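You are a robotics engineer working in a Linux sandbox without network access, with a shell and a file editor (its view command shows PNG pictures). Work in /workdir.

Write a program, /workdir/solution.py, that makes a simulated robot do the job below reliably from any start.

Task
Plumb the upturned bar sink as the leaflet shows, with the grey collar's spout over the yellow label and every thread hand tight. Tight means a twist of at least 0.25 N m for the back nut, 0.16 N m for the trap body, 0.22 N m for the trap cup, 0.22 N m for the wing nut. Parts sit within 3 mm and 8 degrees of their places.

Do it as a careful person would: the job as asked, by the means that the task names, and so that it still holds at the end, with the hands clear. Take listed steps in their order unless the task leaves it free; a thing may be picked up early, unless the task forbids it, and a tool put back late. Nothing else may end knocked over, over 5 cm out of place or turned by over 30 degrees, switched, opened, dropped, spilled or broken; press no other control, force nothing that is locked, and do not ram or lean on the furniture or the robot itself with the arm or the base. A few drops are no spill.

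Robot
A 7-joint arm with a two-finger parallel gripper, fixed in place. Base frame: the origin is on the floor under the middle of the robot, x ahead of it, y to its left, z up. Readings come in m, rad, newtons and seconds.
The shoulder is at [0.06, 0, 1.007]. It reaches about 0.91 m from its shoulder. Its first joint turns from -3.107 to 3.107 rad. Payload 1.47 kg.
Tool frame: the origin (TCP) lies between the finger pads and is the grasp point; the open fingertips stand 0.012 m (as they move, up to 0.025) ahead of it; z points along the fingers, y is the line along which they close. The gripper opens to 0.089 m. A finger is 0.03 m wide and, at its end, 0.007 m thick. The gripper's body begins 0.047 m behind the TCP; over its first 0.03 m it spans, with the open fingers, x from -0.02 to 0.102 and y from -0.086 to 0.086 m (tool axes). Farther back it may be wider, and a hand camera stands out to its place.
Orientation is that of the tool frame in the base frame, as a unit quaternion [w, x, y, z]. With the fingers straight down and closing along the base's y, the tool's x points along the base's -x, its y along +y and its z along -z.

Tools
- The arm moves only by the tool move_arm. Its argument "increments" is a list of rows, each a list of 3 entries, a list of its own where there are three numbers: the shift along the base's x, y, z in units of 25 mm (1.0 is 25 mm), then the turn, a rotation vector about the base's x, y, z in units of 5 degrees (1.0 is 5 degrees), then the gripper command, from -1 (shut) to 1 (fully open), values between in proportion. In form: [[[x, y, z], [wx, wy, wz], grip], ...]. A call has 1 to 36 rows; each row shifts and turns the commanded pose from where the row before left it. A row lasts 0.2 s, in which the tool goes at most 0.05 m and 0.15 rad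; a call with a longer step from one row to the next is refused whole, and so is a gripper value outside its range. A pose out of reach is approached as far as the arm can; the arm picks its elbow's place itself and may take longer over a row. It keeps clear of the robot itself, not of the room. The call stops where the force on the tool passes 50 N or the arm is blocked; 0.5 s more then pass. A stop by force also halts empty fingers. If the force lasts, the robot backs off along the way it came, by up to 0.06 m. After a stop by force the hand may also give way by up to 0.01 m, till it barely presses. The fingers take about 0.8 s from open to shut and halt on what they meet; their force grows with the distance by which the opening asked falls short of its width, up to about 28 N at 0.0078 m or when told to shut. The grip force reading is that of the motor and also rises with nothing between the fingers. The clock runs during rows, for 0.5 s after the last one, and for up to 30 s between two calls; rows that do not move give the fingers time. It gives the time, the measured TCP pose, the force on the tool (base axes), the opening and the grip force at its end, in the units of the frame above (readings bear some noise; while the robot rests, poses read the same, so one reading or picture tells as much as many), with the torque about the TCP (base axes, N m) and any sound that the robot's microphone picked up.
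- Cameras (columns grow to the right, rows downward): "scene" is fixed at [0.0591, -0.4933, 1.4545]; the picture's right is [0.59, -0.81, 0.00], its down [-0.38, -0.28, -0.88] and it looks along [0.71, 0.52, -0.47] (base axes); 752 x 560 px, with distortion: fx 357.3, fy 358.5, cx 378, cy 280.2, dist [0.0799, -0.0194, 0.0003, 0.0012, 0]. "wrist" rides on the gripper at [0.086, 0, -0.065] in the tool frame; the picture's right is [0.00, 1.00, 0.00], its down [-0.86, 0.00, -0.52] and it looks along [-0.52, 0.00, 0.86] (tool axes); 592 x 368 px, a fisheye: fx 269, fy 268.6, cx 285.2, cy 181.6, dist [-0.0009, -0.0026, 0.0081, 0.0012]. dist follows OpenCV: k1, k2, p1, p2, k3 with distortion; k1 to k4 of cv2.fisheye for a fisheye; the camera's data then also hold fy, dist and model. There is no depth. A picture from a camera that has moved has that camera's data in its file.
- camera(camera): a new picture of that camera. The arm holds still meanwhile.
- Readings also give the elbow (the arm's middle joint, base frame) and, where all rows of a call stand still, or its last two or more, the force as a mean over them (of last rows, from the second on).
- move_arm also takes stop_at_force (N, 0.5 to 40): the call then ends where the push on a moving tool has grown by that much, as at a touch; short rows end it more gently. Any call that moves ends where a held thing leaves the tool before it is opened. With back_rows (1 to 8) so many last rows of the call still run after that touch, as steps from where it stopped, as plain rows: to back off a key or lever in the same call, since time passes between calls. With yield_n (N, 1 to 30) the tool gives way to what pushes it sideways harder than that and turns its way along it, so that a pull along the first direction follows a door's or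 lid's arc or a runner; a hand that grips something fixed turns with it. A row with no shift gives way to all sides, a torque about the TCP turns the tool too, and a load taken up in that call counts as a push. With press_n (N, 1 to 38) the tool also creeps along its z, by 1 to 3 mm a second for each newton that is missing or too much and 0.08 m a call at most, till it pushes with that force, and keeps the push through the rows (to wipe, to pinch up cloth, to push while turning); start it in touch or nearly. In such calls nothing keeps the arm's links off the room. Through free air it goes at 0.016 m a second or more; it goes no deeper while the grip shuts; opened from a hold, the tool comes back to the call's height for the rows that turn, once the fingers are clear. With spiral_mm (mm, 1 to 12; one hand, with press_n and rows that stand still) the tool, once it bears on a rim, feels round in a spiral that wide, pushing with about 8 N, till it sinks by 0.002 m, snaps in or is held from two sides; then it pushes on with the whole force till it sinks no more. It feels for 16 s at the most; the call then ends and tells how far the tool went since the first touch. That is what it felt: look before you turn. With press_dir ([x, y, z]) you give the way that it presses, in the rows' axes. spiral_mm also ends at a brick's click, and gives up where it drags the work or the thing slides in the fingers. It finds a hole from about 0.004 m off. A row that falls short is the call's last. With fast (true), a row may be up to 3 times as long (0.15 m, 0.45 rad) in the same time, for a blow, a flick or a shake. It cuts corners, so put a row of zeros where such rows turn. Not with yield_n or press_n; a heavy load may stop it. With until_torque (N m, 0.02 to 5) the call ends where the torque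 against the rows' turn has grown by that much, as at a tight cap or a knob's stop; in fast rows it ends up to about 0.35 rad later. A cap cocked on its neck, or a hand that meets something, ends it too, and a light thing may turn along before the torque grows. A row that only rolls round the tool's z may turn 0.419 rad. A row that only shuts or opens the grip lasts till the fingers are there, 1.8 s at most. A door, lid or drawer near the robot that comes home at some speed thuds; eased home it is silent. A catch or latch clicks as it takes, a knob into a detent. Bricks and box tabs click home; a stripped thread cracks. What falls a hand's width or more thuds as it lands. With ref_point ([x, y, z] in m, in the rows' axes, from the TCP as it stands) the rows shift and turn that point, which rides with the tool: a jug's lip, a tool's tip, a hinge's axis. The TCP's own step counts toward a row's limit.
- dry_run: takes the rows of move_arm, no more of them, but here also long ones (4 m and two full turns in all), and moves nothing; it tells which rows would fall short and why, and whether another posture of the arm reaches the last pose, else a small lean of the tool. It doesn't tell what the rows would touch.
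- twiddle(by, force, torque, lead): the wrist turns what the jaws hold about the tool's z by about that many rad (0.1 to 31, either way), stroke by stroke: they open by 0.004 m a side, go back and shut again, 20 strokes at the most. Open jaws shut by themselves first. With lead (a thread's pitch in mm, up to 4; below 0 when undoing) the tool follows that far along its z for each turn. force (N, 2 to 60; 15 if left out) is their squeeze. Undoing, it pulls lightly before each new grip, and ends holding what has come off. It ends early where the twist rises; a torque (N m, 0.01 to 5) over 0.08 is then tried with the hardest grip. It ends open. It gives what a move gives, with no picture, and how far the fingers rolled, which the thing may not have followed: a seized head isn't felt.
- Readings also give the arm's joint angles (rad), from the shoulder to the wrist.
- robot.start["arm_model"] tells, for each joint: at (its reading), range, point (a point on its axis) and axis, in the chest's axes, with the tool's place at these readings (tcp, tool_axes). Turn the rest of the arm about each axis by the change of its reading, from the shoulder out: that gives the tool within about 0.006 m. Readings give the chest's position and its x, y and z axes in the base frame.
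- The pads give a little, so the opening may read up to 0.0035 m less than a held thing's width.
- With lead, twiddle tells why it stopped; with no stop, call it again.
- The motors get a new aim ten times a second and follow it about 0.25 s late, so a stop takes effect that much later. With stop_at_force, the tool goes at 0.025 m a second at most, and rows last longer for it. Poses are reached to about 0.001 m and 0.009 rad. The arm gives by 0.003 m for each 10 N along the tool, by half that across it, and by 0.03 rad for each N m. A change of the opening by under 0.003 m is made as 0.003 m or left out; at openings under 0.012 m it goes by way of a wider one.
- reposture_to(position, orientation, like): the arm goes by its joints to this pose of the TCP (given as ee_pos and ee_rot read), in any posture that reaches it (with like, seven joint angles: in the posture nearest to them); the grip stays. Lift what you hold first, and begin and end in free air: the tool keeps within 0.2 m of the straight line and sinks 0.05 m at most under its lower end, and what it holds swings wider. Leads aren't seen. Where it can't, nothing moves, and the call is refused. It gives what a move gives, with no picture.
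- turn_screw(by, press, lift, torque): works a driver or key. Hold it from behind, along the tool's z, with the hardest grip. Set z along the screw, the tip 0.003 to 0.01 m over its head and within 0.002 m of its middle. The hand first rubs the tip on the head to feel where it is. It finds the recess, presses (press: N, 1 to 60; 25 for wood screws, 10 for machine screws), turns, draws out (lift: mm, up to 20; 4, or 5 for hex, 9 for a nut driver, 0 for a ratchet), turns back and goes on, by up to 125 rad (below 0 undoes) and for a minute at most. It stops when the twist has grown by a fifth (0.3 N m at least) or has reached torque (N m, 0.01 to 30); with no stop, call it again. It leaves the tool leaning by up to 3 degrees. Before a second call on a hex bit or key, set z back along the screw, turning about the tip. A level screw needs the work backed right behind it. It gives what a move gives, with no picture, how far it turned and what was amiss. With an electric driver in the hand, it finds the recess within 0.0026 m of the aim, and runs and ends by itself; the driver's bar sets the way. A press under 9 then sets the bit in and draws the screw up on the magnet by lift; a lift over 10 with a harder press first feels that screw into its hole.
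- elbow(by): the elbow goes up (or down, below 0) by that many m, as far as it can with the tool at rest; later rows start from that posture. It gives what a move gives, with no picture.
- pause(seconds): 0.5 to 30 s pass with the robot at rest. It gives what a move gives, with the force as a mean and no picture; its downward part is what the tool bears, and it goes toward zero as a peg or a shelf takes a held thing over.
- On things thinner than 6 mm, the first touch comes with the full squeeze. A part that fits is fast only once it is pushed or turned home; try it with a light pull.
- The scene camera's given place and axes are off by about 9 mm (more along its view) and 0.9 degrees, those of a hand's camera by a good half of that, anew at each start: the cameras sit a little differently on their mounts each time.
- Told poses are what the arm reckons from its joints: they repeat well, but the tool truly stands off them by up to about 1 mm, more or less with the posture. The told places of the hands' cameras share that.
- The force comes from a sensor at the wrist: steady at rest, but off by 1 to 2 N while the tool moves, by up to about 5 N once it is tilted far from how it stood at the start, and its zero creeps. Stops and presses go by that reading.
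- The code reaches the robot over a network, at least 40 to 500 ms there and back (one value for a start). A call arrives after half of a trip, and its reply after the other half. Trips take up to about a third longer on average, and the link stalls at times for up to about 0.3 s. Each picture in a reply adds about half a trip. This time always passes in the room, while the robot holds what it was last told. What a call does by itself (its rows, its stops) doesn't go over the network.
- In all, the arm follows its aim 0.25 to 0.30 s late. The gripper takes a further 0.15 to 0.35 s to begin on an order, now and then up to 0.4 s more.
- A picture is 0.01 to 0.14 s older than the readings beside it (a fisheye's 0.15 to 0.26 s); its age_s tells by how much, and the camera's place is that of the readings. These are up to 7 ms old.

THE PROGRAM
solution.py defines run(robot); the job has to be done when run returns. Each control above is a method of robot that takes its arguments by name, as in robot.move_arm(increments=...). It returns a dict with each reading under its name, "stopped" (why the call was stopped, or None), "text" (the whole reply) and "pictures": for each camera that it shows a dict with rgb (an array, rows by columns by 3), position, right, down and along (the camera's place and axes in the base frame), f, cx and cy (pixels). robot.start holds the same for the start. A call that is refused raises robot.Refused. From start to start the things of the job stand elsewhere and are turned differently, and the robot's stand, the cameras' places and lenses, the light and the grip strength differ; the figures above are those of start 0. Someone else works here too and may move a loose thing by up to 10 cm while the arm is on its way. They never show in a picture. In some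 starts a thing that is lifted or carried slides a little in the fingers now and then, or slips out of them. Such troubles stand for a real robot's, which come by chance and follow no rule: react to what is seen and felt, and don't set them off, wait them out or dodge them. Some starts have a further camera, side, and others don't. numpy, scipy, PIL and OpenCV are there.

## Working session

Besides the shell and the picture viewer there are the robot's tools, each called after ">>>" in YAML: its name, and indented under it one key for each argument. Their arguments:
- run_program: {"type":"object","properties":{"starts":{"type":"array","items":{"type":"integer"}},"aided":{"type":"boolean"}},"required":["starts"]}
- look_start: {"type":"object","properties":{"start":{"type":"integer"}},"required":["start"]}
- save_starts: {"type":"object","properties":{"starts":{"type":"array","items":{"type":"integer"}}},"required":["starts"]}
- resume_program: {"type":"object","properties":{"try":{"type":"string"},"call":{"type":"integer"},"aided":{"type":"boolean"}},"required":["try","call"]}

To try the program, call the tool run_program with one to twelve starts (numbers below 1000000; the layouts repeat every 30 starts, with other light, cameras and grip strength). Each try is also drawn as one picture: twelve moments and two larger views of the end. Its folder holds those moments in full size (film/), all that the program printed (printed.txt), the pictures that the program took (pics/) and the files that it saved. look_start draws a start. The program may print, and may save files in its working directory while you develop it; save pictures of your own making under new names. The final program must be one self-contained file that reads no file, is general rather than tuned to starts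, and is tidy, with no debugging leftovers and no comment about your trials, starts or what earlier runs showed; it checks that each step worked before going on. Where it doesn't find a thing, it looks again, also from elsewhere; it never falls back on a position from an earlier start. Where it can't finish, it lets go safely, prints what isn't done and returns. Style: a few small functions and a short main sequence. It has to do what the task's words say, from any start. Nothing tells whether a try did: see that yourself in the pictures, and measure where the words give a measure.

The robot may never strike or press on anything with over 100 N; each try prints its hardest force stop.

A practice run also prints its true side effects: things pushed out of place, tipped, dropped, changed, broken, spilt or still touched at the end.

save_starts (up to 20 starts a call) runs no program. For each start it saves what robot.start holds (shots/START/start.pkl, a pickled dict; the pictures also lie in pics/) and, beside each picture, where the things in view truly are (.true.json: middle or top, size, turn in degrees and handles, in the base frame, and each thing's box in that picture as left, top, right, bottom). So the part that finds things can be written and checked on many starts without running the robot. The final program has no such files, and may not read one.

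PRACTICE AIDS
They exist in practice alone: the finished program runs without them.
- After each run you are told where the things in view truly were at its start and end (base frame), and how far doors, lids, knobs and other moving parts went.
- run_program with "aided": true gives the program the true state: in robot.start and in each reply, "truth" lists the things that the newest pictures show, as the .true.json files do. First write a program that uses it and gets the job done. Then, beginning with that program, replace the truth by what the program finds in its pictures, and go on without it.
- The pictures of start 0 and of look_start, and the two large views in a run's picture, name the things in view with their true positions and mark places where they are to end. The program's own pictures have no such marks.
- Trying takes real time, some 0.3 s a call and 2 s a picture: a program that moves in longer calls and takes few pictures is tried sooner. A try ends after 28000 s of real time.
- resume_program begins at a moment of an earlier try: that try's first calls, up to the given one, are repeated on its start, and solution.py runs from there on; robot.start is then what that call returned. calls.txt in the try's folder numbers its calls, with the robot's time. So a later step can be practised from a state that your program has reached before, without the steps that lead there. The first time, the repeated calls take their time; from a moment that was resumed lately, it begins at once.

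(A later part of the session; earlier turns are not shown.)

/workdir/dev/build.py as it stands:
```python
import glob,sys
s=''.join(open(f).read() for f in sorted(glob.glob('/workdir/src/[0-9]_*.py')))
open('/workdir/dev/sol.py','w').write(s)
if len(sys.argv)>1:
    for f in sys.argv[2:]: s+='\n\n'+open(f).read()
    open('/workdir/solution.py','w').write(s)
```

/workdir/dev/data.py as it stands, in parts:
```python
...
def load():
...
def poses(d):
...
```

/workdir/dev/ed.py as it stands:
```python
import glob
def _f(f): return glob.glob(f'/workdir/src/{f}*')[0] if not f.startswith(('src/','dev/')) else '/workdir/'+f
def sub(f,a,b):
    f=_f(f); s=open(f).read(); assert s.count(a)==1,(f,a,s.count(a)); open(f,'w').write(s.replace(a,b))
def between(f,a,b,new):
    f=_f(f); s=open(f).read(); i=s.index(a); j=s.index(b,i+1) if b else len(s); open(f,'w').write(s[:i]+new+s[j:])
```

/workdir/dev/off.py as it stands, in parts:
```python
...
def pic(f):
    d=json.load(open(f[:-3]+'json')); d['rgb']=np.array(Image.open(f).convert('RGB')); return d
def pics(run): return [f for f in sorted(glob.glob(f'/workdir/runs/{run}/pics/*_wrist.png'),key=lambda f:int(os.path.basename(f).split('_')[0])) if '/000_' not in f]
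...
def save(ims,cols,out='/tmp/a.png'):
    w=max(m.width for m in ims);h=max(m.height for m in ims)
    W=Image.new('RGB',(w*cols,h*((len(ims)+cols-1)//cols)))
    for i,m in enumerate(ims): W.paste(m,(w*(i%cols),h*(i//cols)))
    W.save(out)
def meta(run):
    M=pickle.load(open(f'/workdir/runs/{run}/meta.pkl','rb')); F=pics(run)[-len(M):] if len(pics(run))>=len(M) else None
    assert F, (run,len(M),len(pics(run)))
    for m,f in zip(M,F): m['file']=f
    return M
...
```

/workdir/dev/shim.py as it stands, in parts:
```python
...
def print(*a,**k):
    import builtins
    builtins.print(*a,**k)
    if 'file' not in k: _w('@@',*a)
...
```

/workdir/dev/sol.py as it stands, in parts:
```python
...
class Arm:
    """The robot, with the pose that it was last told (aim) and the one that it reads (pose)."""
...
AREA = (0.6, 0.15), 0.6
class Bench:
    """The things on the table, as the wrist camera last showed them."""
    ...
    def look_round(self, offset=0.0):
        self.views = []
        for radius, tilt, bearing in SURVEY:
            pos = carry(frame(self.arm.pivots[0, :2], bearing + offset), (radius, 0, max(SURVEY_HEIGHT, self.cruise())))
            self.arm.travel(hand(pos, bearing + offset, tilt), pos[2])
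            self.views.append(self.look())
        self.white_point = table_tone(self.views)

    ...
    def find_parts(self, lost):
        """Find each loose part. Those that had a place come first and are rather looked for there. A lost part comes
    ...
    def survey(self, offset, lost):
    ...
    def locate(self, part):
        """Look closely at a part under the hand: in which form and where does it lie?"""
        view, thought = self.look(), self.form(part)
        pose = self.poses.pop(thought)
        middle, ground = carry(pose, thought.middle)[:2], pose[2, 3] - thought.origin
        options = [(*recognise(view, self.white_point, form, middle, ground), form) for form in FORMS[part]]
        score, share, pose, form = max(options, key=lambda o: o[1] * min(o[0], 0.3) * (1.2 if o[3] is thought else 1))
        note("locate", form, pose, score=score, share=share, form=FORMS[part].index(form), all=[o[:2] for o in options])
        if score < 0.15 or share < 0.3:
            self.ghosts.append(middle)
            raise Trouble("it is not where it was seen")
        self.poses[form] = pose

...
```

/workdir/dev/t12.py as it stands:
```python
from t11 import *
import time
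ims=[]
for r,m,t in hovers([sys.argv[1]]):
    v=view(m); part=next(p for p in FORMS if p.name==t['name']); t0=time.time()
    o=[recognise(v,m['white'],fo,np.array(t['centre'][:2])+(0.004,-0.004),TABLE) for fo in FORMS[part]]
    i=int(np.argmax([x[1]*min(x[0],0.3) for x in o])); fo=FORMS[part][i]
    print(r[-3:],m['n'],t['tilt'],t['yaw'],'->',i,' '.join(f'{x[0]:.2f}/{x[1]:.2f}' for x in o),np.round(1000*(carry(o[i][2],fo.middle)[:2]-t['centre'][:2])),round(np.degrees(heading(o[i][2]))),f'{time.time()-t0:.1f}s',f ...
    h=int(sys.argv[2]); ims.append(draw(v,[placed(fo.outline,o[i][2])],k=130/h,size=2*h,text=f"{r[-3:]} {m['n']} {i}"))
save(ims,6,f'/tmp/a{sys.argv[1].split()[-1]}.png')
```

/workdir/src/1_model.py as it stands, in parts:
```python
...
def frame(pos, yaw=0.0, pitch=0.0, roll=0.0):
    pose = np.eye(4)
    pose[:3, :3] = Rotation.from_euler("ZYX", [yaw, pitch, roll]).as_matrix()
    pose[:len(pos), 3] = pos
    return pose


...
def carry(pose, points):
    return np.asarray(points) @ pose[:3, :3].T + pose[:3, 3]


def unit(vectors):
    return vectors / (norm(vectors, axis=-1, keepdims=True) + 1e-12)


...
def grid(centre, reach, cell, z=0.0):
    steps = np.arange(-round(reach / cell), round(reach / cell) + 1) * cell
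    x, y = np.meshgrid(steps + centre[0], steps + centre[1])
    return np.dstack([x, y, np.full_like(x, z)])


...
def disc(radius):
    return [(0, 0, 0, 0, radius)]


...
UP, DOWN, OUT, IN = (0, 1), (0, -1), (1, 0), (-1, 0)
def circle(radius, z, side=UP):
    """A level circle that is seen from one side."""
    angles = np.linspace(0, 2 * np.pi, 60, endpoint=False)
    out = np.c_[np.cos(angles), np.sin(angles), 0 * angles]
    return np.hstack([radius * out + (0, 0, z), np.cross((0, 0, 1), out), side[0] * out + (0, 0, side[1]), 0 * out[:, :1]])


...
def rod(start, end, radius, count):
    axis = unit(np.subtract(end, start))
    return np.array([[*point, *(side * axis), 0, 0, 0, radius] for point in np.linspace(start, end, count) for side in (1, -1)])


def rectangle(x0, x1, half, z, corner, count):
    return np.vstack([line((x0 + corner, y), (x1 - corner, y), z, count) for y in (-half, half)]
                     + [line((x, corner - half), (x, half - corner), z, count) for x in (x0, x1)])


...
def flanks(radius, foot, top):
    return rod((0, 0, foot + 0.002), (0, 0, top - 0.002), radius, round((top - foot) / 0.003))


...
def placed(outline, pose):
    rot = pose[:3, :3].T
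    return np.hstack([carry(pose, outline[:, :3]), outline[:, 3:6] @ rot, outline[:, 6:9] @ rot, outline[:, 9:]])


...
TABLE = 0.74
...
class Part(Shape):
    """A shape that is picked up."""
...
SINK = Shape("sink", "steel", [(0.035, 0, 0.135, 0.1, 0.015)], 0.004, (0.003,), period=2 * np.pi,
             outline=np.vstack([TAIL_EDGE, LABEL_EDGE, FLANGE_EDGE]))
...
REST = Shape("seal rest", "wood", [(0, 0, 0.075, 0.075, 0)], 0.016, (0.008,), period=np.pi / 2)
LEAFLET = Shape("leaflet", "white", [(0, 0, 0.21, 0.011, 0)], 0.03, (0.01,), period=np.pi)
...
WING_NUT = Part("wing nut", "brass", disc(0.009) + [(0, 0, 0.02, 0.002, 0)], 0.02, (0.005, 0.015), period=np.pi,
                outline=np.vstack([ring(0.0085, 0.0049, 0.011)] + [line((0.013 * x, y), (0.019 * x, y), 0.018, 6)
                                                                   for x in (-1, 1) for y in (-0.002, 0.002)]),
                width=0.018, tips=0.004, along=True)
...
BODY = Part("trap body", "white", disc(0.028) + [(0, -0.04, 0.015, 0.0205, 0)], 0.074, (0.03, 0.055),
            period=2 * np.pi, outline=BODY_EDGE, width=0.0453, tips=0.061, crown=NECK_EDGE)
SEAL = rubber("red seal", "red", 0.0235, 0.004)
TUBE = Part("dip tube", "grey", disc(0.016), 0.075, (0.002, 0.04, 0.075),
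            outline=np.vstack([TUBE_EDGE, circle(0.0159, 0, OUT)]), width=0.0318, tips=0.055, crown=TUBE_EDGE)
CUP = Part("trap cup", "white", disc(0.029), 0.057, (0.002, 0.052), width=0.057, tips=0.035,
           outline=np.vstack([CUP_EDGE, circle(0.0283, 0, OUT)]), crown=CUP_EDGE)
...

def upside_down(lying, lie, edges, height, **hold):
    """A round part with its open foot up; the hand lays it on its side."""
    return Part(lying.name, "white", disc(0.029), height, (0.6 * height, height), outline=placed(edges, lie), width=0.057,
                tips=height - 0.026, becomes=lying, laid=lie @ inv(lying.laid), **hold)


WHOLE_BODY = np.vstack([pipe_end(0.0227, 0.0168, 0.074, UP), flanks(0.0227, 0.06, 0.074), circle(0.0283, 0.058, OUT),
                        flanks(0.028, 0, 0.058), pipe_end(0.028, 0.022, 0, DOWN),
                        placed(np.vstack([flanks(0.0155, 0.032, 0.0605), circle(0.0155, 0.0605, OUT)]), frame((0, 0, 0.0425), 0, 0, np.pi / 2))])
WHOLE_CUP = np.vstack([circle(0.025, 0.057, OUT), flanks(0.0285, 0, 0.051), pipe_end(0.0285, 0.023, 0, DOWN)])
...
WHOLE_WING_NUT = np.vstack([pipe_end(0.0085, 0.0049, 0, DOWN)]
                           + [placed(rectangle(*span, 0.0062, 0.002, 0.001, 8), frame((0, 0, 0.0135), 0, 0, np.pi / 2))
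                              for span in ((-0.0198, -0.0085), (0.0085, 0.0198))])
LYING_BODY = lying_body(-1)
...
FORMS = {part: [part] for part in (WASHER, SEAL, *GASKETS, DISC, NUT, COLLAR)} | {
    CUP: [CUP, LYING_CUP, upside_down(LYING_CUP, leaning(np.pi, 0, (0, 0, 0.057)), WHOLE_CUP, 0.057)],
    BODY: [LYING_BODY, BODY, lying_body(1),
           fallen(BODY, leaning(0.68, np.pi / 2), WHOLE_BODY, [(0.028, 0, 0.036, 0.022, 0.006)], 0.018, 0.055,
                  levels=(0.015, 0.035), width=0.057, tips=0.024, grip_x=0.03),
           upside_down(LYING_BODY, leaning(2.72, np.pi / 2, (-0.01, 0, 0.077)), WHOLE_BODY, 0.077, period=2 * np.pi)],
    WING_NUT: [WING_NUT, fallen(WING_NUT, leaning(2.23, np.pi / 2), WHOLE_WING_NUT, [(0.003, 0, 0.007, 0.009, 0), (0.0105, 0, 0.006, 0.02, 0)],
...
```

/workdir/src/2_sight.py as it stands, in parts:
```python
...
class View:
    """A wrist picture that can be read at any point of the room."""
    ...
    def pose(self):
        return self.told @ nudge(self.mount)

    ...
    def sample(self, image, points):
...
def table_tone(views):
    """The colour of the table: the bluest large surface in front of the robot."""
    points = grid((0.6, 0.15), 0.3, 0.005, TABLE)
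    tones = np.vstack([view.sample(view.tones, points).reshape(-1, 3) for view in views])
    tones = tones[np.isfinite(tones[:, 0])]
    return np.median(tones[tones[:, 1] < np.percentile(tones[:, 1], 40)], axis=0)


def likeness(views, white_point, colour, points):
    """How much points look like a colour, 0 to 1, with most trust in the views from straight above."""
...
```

View /tmp/a.png

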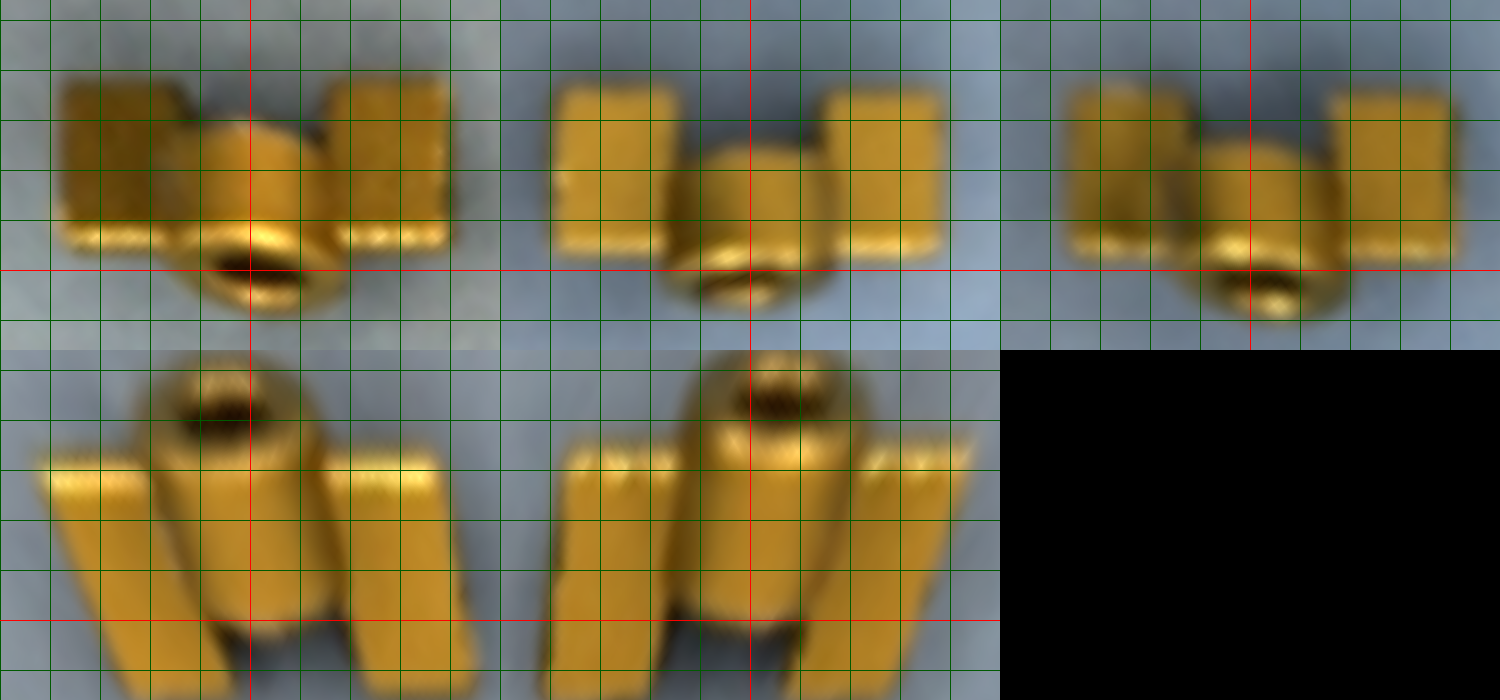

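```bash
cd /workdir/dev; cat > p.py <<'E'
from ed import *
sub('1_','''[placed(rectangle(*span, 0.0062, 0.002, 0.001, 8), frame((0, 0, 0.0135), 0, 0, np.pi / 2))
                              for span in ((-0.0198, -0.0085), (0.0085, 0.0198))])''','''[placed(rectangle(*span, 0.008, 0.001, 0.001, 15), frame((0, 0, 0.0116), 0, 0, -np.pi / 2))
                              for span in ((-0.0196, -0.0077), (0.0077, 0.0196))])''')
sub('1_','''placed(np.vstack([flanks(0.0155, 0.032, 0.0605), circle(0.0155, 0.0605, OUT)]), frame((0, 0, 0.0425), 0, 0, np.pi / 2))])''','''placed(OUTLET, frame((0, 0, 0.0425), 0, 0, np.pi / 2))])''')
sub('1_','WHOLE_BODY = np','OUTLET = np.vstack([rod((0, 0, 0.034), (0, 0, 0.058), 0.0155, 25), circle(0.0155, 0.0605, OUT)])\nWHOLE_BODY = np')
sub('1_','''"white", disc(0.029), height, (0.6 * height, height), outline''','''"white", disc(0.029), height, (height,), 0.02, outline''')
sub('4_','o[1] * min(o[0], 0.3) *','o[0] * o[1] *')
E
python3 p.py; sed -i 's/x\[1\]\*min(x\[0\],0.3)/x[1]*x[0]/' t12.py; cd ..; python3 dev/build.py; cd dev; python3 t12.py "trap body" 110 > /tmp/o1 & python3 t12.py "trap cup" 85 | grep -v ' 90 \| 89 '; python3 t12.py "wing nut" 45; wait; cat /tmp/o1
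```

```text
151 708 0 150.0 -> 0 0.54/0.77 0.59/0.33 0.45/0.20 [ 1. -0.] 0 0.8s
151 738 0 74.0 -> 0 0.51/0.61 0.58/0.33 0.42/0.19 [1. 0.] 0 0.7s
rt5 160 167 126.0 -> 2 0.26/0.45 0.30/0.26 0.51/0.28 [-3. -5.] 0 0.7s
rt5 164 167 126.0 -> 2 0.22/0.36 0.36/0.35 0.55/0.26 [ -1. -10.] 0 0.7s
rt5 168 167 126.0 -> 2 0.18/0.45 0.23/0.29 0.56/0.48 [ 0. -6.] 0 0.6s
t10 131 0 167.0 -> 0 0.61/0.73 0.64/0.30 0.48/0.20 [ 0. -0.] 0 0.7s
t10 135 0 167.0 -> 0 0.60/0.75 0.62/0.25 0.48/0.21 [0. 0.] 0 0.8s
t12 189 180 -57.0 -> 2 0.22/0.36 0.20/0.24 0.66/0.62 [ 1. -0.] 0 0.7s
t12 193 180 -57.0 -> 2 0.26/0.39 0.26/0.33 0.60/0.66 [0. 0.] 0 0.8s
151 112 0 82.0 -> 0 0.56/0.70 0.42/0.34 [ 0. -0.] 79 1.4s
120 128 0 23.0 -> 0 0.56/0.68 0.41/0.29 [1. 1.] 21 1.5s
121 132 0 82.0 -> 0 0.61/0.66 0.43/0.32 [-0.  1.] 81 1.5s
124 106 0 115.0 -> 0 0.59/0.58 0.41/0.35 [-1. -0.] 115 1.6s
124 131 0 -61.0 -> 0 0.56/0.73 0.43/0.33 [0. 0.] 116 1.5s
132 141 0 147.0 -> 0 0.61/0.52 0.43/0.35 [-1.  0.] 146 1.6s
132 170 0 -77.0 -> 0 0.60/0.71 0.43/0.36 [0. 0.] 102 1.5s
rt2 187 128 68.0 -> 1 0.46/0.39 0.53/0.64 [-3.  2.] -22 1.5s
rt2 191 128 68.0 -> 1 0.53/0.39 0.62/0.67 [-4.  2.] -22 1.5s
rt3 138 128 -24.0 -> 1 0.59/0.41 0.70/0.62 [2. 4.] -114 1.8s
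rt3 142 128 -24.0 -> 1 0.58/0.46 0.69/0.68 [1. 4.] -114 1.6s
rt6 162 128 128.0 -> 1 0.53/0.32 0.63/0.55 [-4. -3.] 39 1.8s
rt6 166 128 128.0 -> 1 0.49/0.31 0.62/0.63 [-4. -2.] 38 1.7s
rt9 212 128 -79.0 -> 1 0.53/0.28 0.65/0.56 [-3. -2.] 13 1.6s
rt9 216 128 -79.0 -> 1 0.51/0.26 0.67/0.46 [-4. -1.] 10 1.6s
t10 139 128 -58.0 -> 1 0.57/0.39 0.71/0.63 [4. 3.] -149 1.5s
t10 143 128 -58.0 -> 1 0.58/0.47 0.71/0.63 [3. 2.] -151 1.7s
t12 197 128 146.0 -> 1 0.57/0.41 0.69/0.65 [3. 3.] -124 1.6s
t12 201 128 146.0 -> 1 0.60/0.51 0.71/0.67 [2. 3.] -127 1.6s
151 537 90 -93.0 -> 0 0.49/0.56 0.35/0.28 0.43/0.41 0.39/0.20 0.16/0.20 [-6. 17.] -5 6.8s
151 563 0 -111.0 -> 1 0.45/0.22 0.47/0.74 0.46/0.26 0.43/0.24 0.32/0.23 [-14.   5.] 69 6.5s
120 449 90 11.0 -> 0 0.70/0.63 0.55/0.24 0.64/0.34 0.64/0.30 0.26/0.23 [-13. -11.] 101 6.1s
120 480 90 0.0 -> 0 0.55/0.52 0.45/0.23 0.47/0.30 0.54/0.23 0.14/0.24 [-16.  -8.] 88 7.3s
120 507 0 -138.0 -> 1 0.45/0.26 0.48/0.73 0.46/0.16 0.43/0.26 0.33/0.26 [-9. 12.] 41 6.4s
121 479 90 -93.0 -> 0 0.54/0.58 0.38/0.22 0.47/0.29 0.45/0.25 0.14/0.26 [-8. 18.] -5 6.8s
121 545 0 -114.0 -> 1 0.45/0.25 0.48/0.74 0.45/0.26 0.41/0.25 0.33/0.23 [-15.   7.] 67 6.4s
124 501 90 178.0 -> 0 0.56/0.49 0.41/0.24 0.49/0.36 0.48/0.22 0.14/0.32 [16.  8.] -94 6.4s
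132 510 90 -71.0 -> 0 0.55/0.55 0.45/0.22 0.46/0.42 0.51/0.19 0.15/0.19 [-13.  13.] 18 6.4s
132 539 39 -119.0 -> 3 0.39/0.26 0.40/0.28 0.39/0.23 0.33/0.50 0.40/0.26 [-10.  -2.] -13 6.2s
132 546 90 -163.0 -> 2 0.52/0.50 0.50/0.26 0.51/0.62 0.53/0.26 0.30/0.20 [-18.   3.] -72 6.3s
132 572 90 -163.0 -> 2 0.53/0.40 0.45/0.27 0.58/0.54 0.56/0.16 0.20/0.26 [-18.   4.] -73 6.2s
132 598 90 -163.0 -> 2 0.53/0.45 0.45/0.23 0.58/0.57 0.56/0.22 0.20/0.23 [-18.   4.] -73 6.5s
rt3 147 92 -2.0 -> 0 0.49/0.53 0.47/0.24 0.49/0.37 0.40/0.30 0.16/0.27 [-18.  -5.] 80 5.9s
rt3 153 92 -2.0 -> 0 0.53/0.46 0.45/0.25 0.46/0.26 0.40/0.22 0.15/0.26 [-18.  -6.] 81 5.7s
rt3 158 92 -2.0 -> 0 0.56/0.58 0.52/0.28 0.51/0.42 0.45/0.26 0.16/0.27 [-17.  -6.] 81 5.5s
rt5 172 156 -81.0 -> 1 0.51/0.23 0.56/0.32 0.52/0.22 0.52/0.31 0.36/0.39 [ 3. -5.] -136 5.7s
rt5 176 156 -81.0 -> 3 0.50/0.22 0.52/0.25 0.49/0.25 0.48/0.33 0.36/0.39 [9. 1.] -158 5.8s
rt6 170 90 -82.0 -> 0 0.65/0.62 0.53/0.17 0.57/0.31 0.63/0.20 0.26/0.24 [-10.  15.] 7 6.2s
rt6 174 90 -82.0 -> 0 0.68/0.56 0.56/0.28 0.61/0.31 0.69/0.26 0.24/0.23 [-11.  15.] 7 5.8s
t10 147 90 -24.0 -> 0 0.61/0.66 0.50/0.22 0.50/0.39 0.48/0.24 0.23/0.25 [-18.  -0.] 64 6.1s
t10 151 90 -24.0 -> 0 0.65/0.50 0.54/0.28 0.60/0.26 0.59/0.24 0.20/0.27 [-18.   0.] 64 6.1s
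t12 205 90 -134.0 -> 0 0.65/0.47 0.48/0.22 0.56/0.27 0.62/0.26 0.20/0.30 [ 6. 17.] -45 6.0s
t12 209 90 -134.0 -> 0 0.63/0.62 0.50/0.26 0.58/0.28 0.64/0.22 0.25/0.20 [ 5. 17.] -45 5.6s
```

```bash
cd /workdir/dev; cat > p.py <<'E'
from ed import *
between('1_','def upside_down(','OUTLET = ','''def upside_down(lying, lie, edges, height, **look):
    """A round part with its open foot up; the hand lays it on its side."""
    return Part(lying.name, "white", disc(0.029), height, outline=placed(edges, lie), width=0.057,
                tips=height - 0.026, becomes=lying, laid=lie @ inv(lying.laid), **look)


''')
sub('1_',"WHOLE_CUP, 0.057)],","WHOLE_CUP, 0.057, levels=(0.057,), bore=0.02)],")
sub('1_',"WHOLE_BODY, 0.077, period=2 * np.pi)],","WHOLE_BODY, 0.077, levels=(0.045, 0.075), period=2 * np.pi)],")
E
python3 p.py; cd ..; python3 dev/build.py; cd dev; cat t5.py; python3 - <<'E'
from off import *
M=pickle.load(open(f'/workdir/runs/038_start2/meta.pkl','rb')); print(len(M),len(pics('038_start2'))); print([(m['n'],round(m['pose'][2,3],2)) for m in M])
E
```

```text
from data import *
from sol import *
import sol,time
D=load(); C=pickle.load(open('cal.pkl','rb'))
class R:
    def __init__(s,d): s.start=d['start']; s.pics=list(d['pics'])
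    def camera(s,camera): return {'pictures':{'wrist':s.pics.pop(0)}}
out={}
for s,d in D.items():
    arm=Arm(R(d)); arm.travel=lambda *a,**k:None; b=Bench(arm); t=time.time()
    P=poses(d); sc=[]; old=b.search
    def search(shape,*a,**k):
        r=old(shape,*a,**k); sc.append(f'{shape.name.split()[-1][:4]}{r[0]:.2f}'); return r
    b.search=search
    b.survey()
    q=P['trap body']; P['trap body']=np.r_[q[:2]-0.016*unit(np.array([np.cos(q[2]),np.sin(q[2])]))-0.037*np.array([-np.sin(q[2]),np.cos(q[2])]),q[2]+np.pi/2]
    q=P['waste leaflet']; P['leaflet']=np.r_[q[:2]-0.085*np.array([-np.sin(q[2]),np.cos(q[2])]),q[2]]; P['sink']=P['bar sink']
    o=[]
    for sh,p in b.poses.items():
        ks=[k for k in P if k.rstrip('2') in sh.name]; k=min(ks,key=lambda k:norm(P[k][:2]-p[:2,3]))
        per=np.pi if sh is REST else 2*np.pi if sh is LEAFLET else sh.period
        o.append(f"{sh.name.split()[-1][:4]} {1000*norm(P[k][:2]-p[:2,3]):.0f}"+(f",{np.degrees((heading(p)-P[k][2]+per/2)%per-per/2):.0f}" if per else ''))
    print(s,len(b.poses),' '.join(o),'| mount',np.round((b.mount-C[s][:6])*1000,1),'t',round(time.time()-t,1),'places',len(b.open_places())); print('    ',*sc)
41 47
[(3, np.float64(1.04)), (6, np.float64(1.04)), (9, np.float64(1.04)), (12, np.float64(1.04)), (15, np.float64(1.04)), (18, np.float64(1.04)), (21, np.float64(1.04)), (24, np.float64(1.0)), (27, np.float64(1.0)), (30, np.float64(0.95)), (33, np.float64(0.95)), (36, np.float64(0.95)), (40, np.float64(1.0)), (43, np.float64(0.88)), (48, np.float64(0.82)), (54, np.float64(0.86)), (58, np.float64(0.8)), (64, np.float64(0.83)), (69, np.float64(0.77)), (76, np.float64(0.83)), (84, np.float64(0.77)), (91, np.float64(0.87)), (98, np.float64(0.78)), (105, np.float64(0.87)), (113, np.float64(0.78)), (127, np.float64(0.88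)), (132, np.float64(0.82)), (138, np.float64(1.04)), (141, np.float64(1.04)), (144, np.float64(1.04)), (147, np.float64(1.04)), (150, np.float64(1.04)), (153, np.float64(1.04)), (156, np.float64(1.04)), (159, np.float64(0.87)), (163, np.float64(0.87)), (169, np.float64(0.88)), (177, np.float64(0.88)), (183, np.float64(0.88)), (187, np.float64(0.86)), (191, np.float64(0.86))]
```

```bash
cd /workdir/dev; cat > t13.py <<'E'
# offline survey: first look round of normal runs; lost search in 038
from off import *
import time
class R:
    def __init__(s,st): s.start=st
def bench_for(run,M):
    st=pickle.load(open('/workdir/shots/0/start.pkl','rb')); b=Bench(Arm(R(st))); b.mount[:]=M[-1]['mount']; b.mount[0]+=1e-9
    def lr(offset=0): b.views=[View(pic(m['file']),b.mount) for m in b.todo]; b.white_point=table_tone(b.views)
    b.look_round=lr; return b
def errs(b,M,only=None):
    T={}
    for m in M:
        for t in m['truth']: T[t['name'],round(t['centre'][0]*30),round(t['centre'][1]*30)]=t
    o=[]
    for sh,p in b.poses.items():
        if sh in (SINK,REST,LEAFLET) or only and sh.name!=only.name: continue
        c=[t for t in T.values() if t['name'] in sh.name]
        if not c: o.append(sh.name+' ?'); continue
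        mid=carry(p,sh.middle)[:2]; t=min(c,key=lambda t:norm(t['centre'][:2]-mid)); e=1000*norm(t['centre'][:2]-mid)
        f=next(f.index(sh) for f in FORMS.values() if sh in f)
        if only or e>(25 if len(sh.boxes)>1 else 7): o.append(f"{sh.name.split()[-1]}[{f}] tilt{t['tilt']} e{e:.0f} z{p[2,3]-sh.origin:.3f} at{np.round(t['centre'],2)}")
    return o
for run in sys.argv[1:]:
    if run[:3]!='038':
        M=pickle.load(open(f'/workdir/runs/{run}/meta.pkl','rb')); 
        for m,f in zip(M,pics(run)): m['file']=f
        b=bench_for(run,M); b.todo=M[:7]; sc={}
        sol.note=lambda tag,sh,p,**k: sc.__setitem__(sh.name,k.get('score'))
        b.survey(0,None); print(run,len(b.poses),errs(b,M[:7]),'wing',round(sc['wing nut'],2),flush=True)
    else:
        M=pickle.load(open(f'/workdir/runs/{run}/meta.pkl','rb')); F=pics(run)
        k=max(i for i,m in enumerate(M) if m['pose'][2,3]>1.03); n=len(M)-k+6
        for m,f in zip(M[:7],F): m['file']=f
        for m,f in zip(M[-n:],F[-n:]): m['file']=f
        b=bench_for(run,M); b.todo=M[:7]; sol.note=lambda *a,**k:None; b.survey(0,None); P=dict(b.poses); b.todo=M[k-6:k+1]; b.look_round()
        for part in (WING_NUT,BODY,TUBE,CUP):
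            sc={}; sol.note=lambda tag,sh,p,**k: sc.__setitem__(sh.name,k.get('score'))
            b.poses={k:v for k,v in P.items() if k.name not in ('wing nut','trap body','dip tube','trap cup')}
            b.loose=[p for p in FORMS if p not in (WING_NUT,BODY,TUBE,CUP) or p is part]; t=time.time()
            b.find_parts(part); print(run,errs(b,b.todo,part),round(sc[part.name],2),round(time.time()-t),flush=True)
E
(python3 t13.py 037_start15{0,1,2,3,4,5} 034_start{120,121,124,132,138,145} 032_start{102,108,110,115,117,90,91,94} > /tmp/o1 2>&1 &  python3 t13.py 038_start{2,3,4,5,6,9,10,12}; wait; cat /tmp/o1)
```

```text
038_start2 ['nut[1] tilt128 e6 z0.740 at[0.35 0.21 0.75]'] 0.57 4
038_start2 ['body[2] tilt51 e512 z0.740 at[ 0.09 -0.26  0.04]'] 0.56 9
038_start2 ['tube[1] tilt90 e10 z0.740 at[ 0.32 -0.13  0.76]'] 0.48 3
038_start2 ['cup[1] tilt90 e2 z0.740 at[ 0.59 -0.39  0.77]'] 0.7 4
038_start3 ['nut[1] tilt128 e8 z0.740 at[0.37 0.12 0.75]'] 0.44 4
038_start3 ['body[0] tilt92 e377 z0.740 at[0.66 0.09 0.77]'] 0.58 9
038_start3 ['tube[1] tilt89 e14 z0.740 at[0.56 0.01 0.76]'] 0.37 3
038_start3 ['cup[1] tilt90 e4 z0.740 at[ 0.42 -0.19  0.77]'] 0.66 4
038_start4 ['nut[0] tilt0 e3 z0.740 at[ 0.59 -0.07  0.75]'] 0.5 4
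038_start4 ['body[0] tilt90 e122 z0.740 at[ 0.28 -0.46  0.02]'] 0.42 8
038_start4 ['tube[1] tilt90 e2 z0.740 at[ 0.71 -0.2   0.76]'] 0.63 3
038_start4 ['cup[1] tilt90 e684 z0.740 at[ 0.33 -0.35  0.77]'] 0.43 4
038_start5 ['nut[1] tilt0 e184 z0.840 at[0.39 0.05 0.75]'] 0.37 4
038_start5 ['body[3] tilt156 e5 z0.740 at[ 0.55 -0.21  0.78]'] 0.51 8
038_start5 ['tube[1] tilt90 e1 z0.740 at[0.69 0.13 0.76]'] 0.63 3
038_start5 ['cup[1] tilt167 e248 z0.740 at[ 0.4  -0.04  0.77]'] 0.47 4
038_start6 ['nut[1] tilt128 e7 z0.740 at[0.46 0.07 0.75]'] 0.48 4
038_start6 ['body[0] tilt90 e18 z0.740 at[ 0.49 -0.21  0.76]'] 0.66 8
038_start6 ['tube[1] tilt90 e3 z0.740 at[ 0.55 -0.25  0.76]'] 0.58 3
038_start6 ['cup[1] tilt89 e6 z0.740 at[ 0.72 -0.1   0.77]'] 0.53 4
038_start9 ['nut[1] tilt128 e4 z0.740 at[ 0.41 -0.24  0.75]'] 0.63 4
038_start9 ['body[2] tilt90 e514 z0.740 at[ 0.64 -0.47  0.02]'] 0.58 9
038_start9 ['tube[1] tilt90 e1 z0.740 at[ 0.58 -0.22  0.76]'] 0.62 4
038_start9 ['cup[1] tilt90 e4 z0.740 at[0.75 0.04 0.77]'] 0.61 4
038_start10 ['nut[1] tilt128 e7 z0.740 at[ 0.57 -0.18  0.75]'] 0.58 4
038_start10 ['body[0] tilt90 e113 z0.740 at[ 0.32 -0.01  0.76]'] 0.58 9
038_start10 ['tube[1] tilt90 e4 z0.740 at[0.41 0.04 0.76]'] 0.55 4
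038_start10 ['cup[1] tilt0 e10 z0.740 at[ 0.35 -0.13  0.77]'] 0.6 4
038_start12 ['nut[1] tilt128 e6 z0.740 at[ 0.52 -0.14  0.75]'] 0.56 4
038_start12 ['body[0] tilt90 e18 z0.740 at[ 0.34 -0.2   0.76]'] 0.5 9
038_start12 ['tube[1] tilt90 e3 z0.740 at[0.61 0.09 0.76]'] 0.41 3
038_start12 ['cup[2] tilt180 e3 z0.740 at[ 0.48 -0.08  0.77]'] 0.48 4
037_start150 14 [] wing 0.57
037_start151 14 [] wing 0.47
037_start152 14 [] wing 0.43
037_start153 14 [] wing 0.45
037_start154 14 [] wing 0.49
037_start155 14 [] wing 0.47
034_start120 14 [] wing 0.56
034_start121 14 [] wing 0.49
034_start124 14 [] wing 0.52
034_start132 14 [] wing 0.55
034_start138 14 [] wing 0.5
034_start145 14 [] wing 0.52
032_start102 14 [] wing 0.55
032_start108 14 [] wing 0.43
032_start110 14 ['gasket[0] tilt0 e8 z0.756 at[0.46 0.43 0.76]', 'disc[0] tilt0 e7 z0.740 at[ 0.49 -0.19  0.74]', 'nut[0] tilt0 e8 z0.740 at[0.64 0.64 0.75]', 'cup[0] tilt0 e9 z0.740 at[0.72 0.17 0.77]', 'body[0] tilt90 e312 z0.740 at[ 0.51 -0.04  0.76]'] wing 0.43
032_start115 14 [] wing 0.54
032_start117 14 [] wing 0.52
032_start90 14 [] wing 0.56
032_start91 14 [] wing 0.47
032_start94 14 [] wing 0.55
```

```bash
cd /workdir/dev; cat > q.py <<'E'
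import sys; sys.argv=sys.argv[:1]
from t13 import *
ims=[]
for run in ['032_start110','038_start4','038_start3','038_start10','037_start150','034_start138']:
    M=pickle.load(open(f'/workdir/runs/{run}/meta.pkl','rb')); F=pics(run)
    for m,f in zip(M,F): m['file']=f
    b=bench_for(run,M); b.todo=M[:7]; b.look_round(); print(run,b.mount)
    P=grid(*AREA,0.003,TABLE); L=likeness(b.views,b.white_point,'table',P)
    tot=0;w=1e-3
    for v in b.views:
        a=v.sample(v.rgb,P); k=np.isfinite(a[...,:1])*unit(v.pose[:3,3]-P)[...,2:]**4; tot=tot+k*np.nan_to_num(a); w=w+k
    ims+=[Image.fromarray(np.uint8(tot/w)[::-1]),Image.fromarray(np.uint8(255*L)[::-1]).convert('RGB')]
save(ims,4)
E
python3 q.py
```

```text
032_start110 [-0.00462196  0.00171464 -0.0049755   0.00037473  0.00035237 -0.00293104]
038_start4 [ 0.00354471 -0.00409705  0.0005543  -0.00728628  0.00464452  0.00332745]
038_start3 [-1.69853486e-05  2.60557662e-03  3.57075215e-03  9.45644537e-03
  9.41642949e-03 -3.45155412e-03]
038_start10 [-0.00511942  0.00620951  0.0042818  -0.00064065  0.00250957  0.00234994]
037_start150 [ 0.00169435  0.00226453 -0.00359537 -0.00308177 -0.01010374  0.00761298]
034_start138 [ 0.0045516   0.005626   -0.001439    0.00156841  0.00502685  0.00487117]
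```

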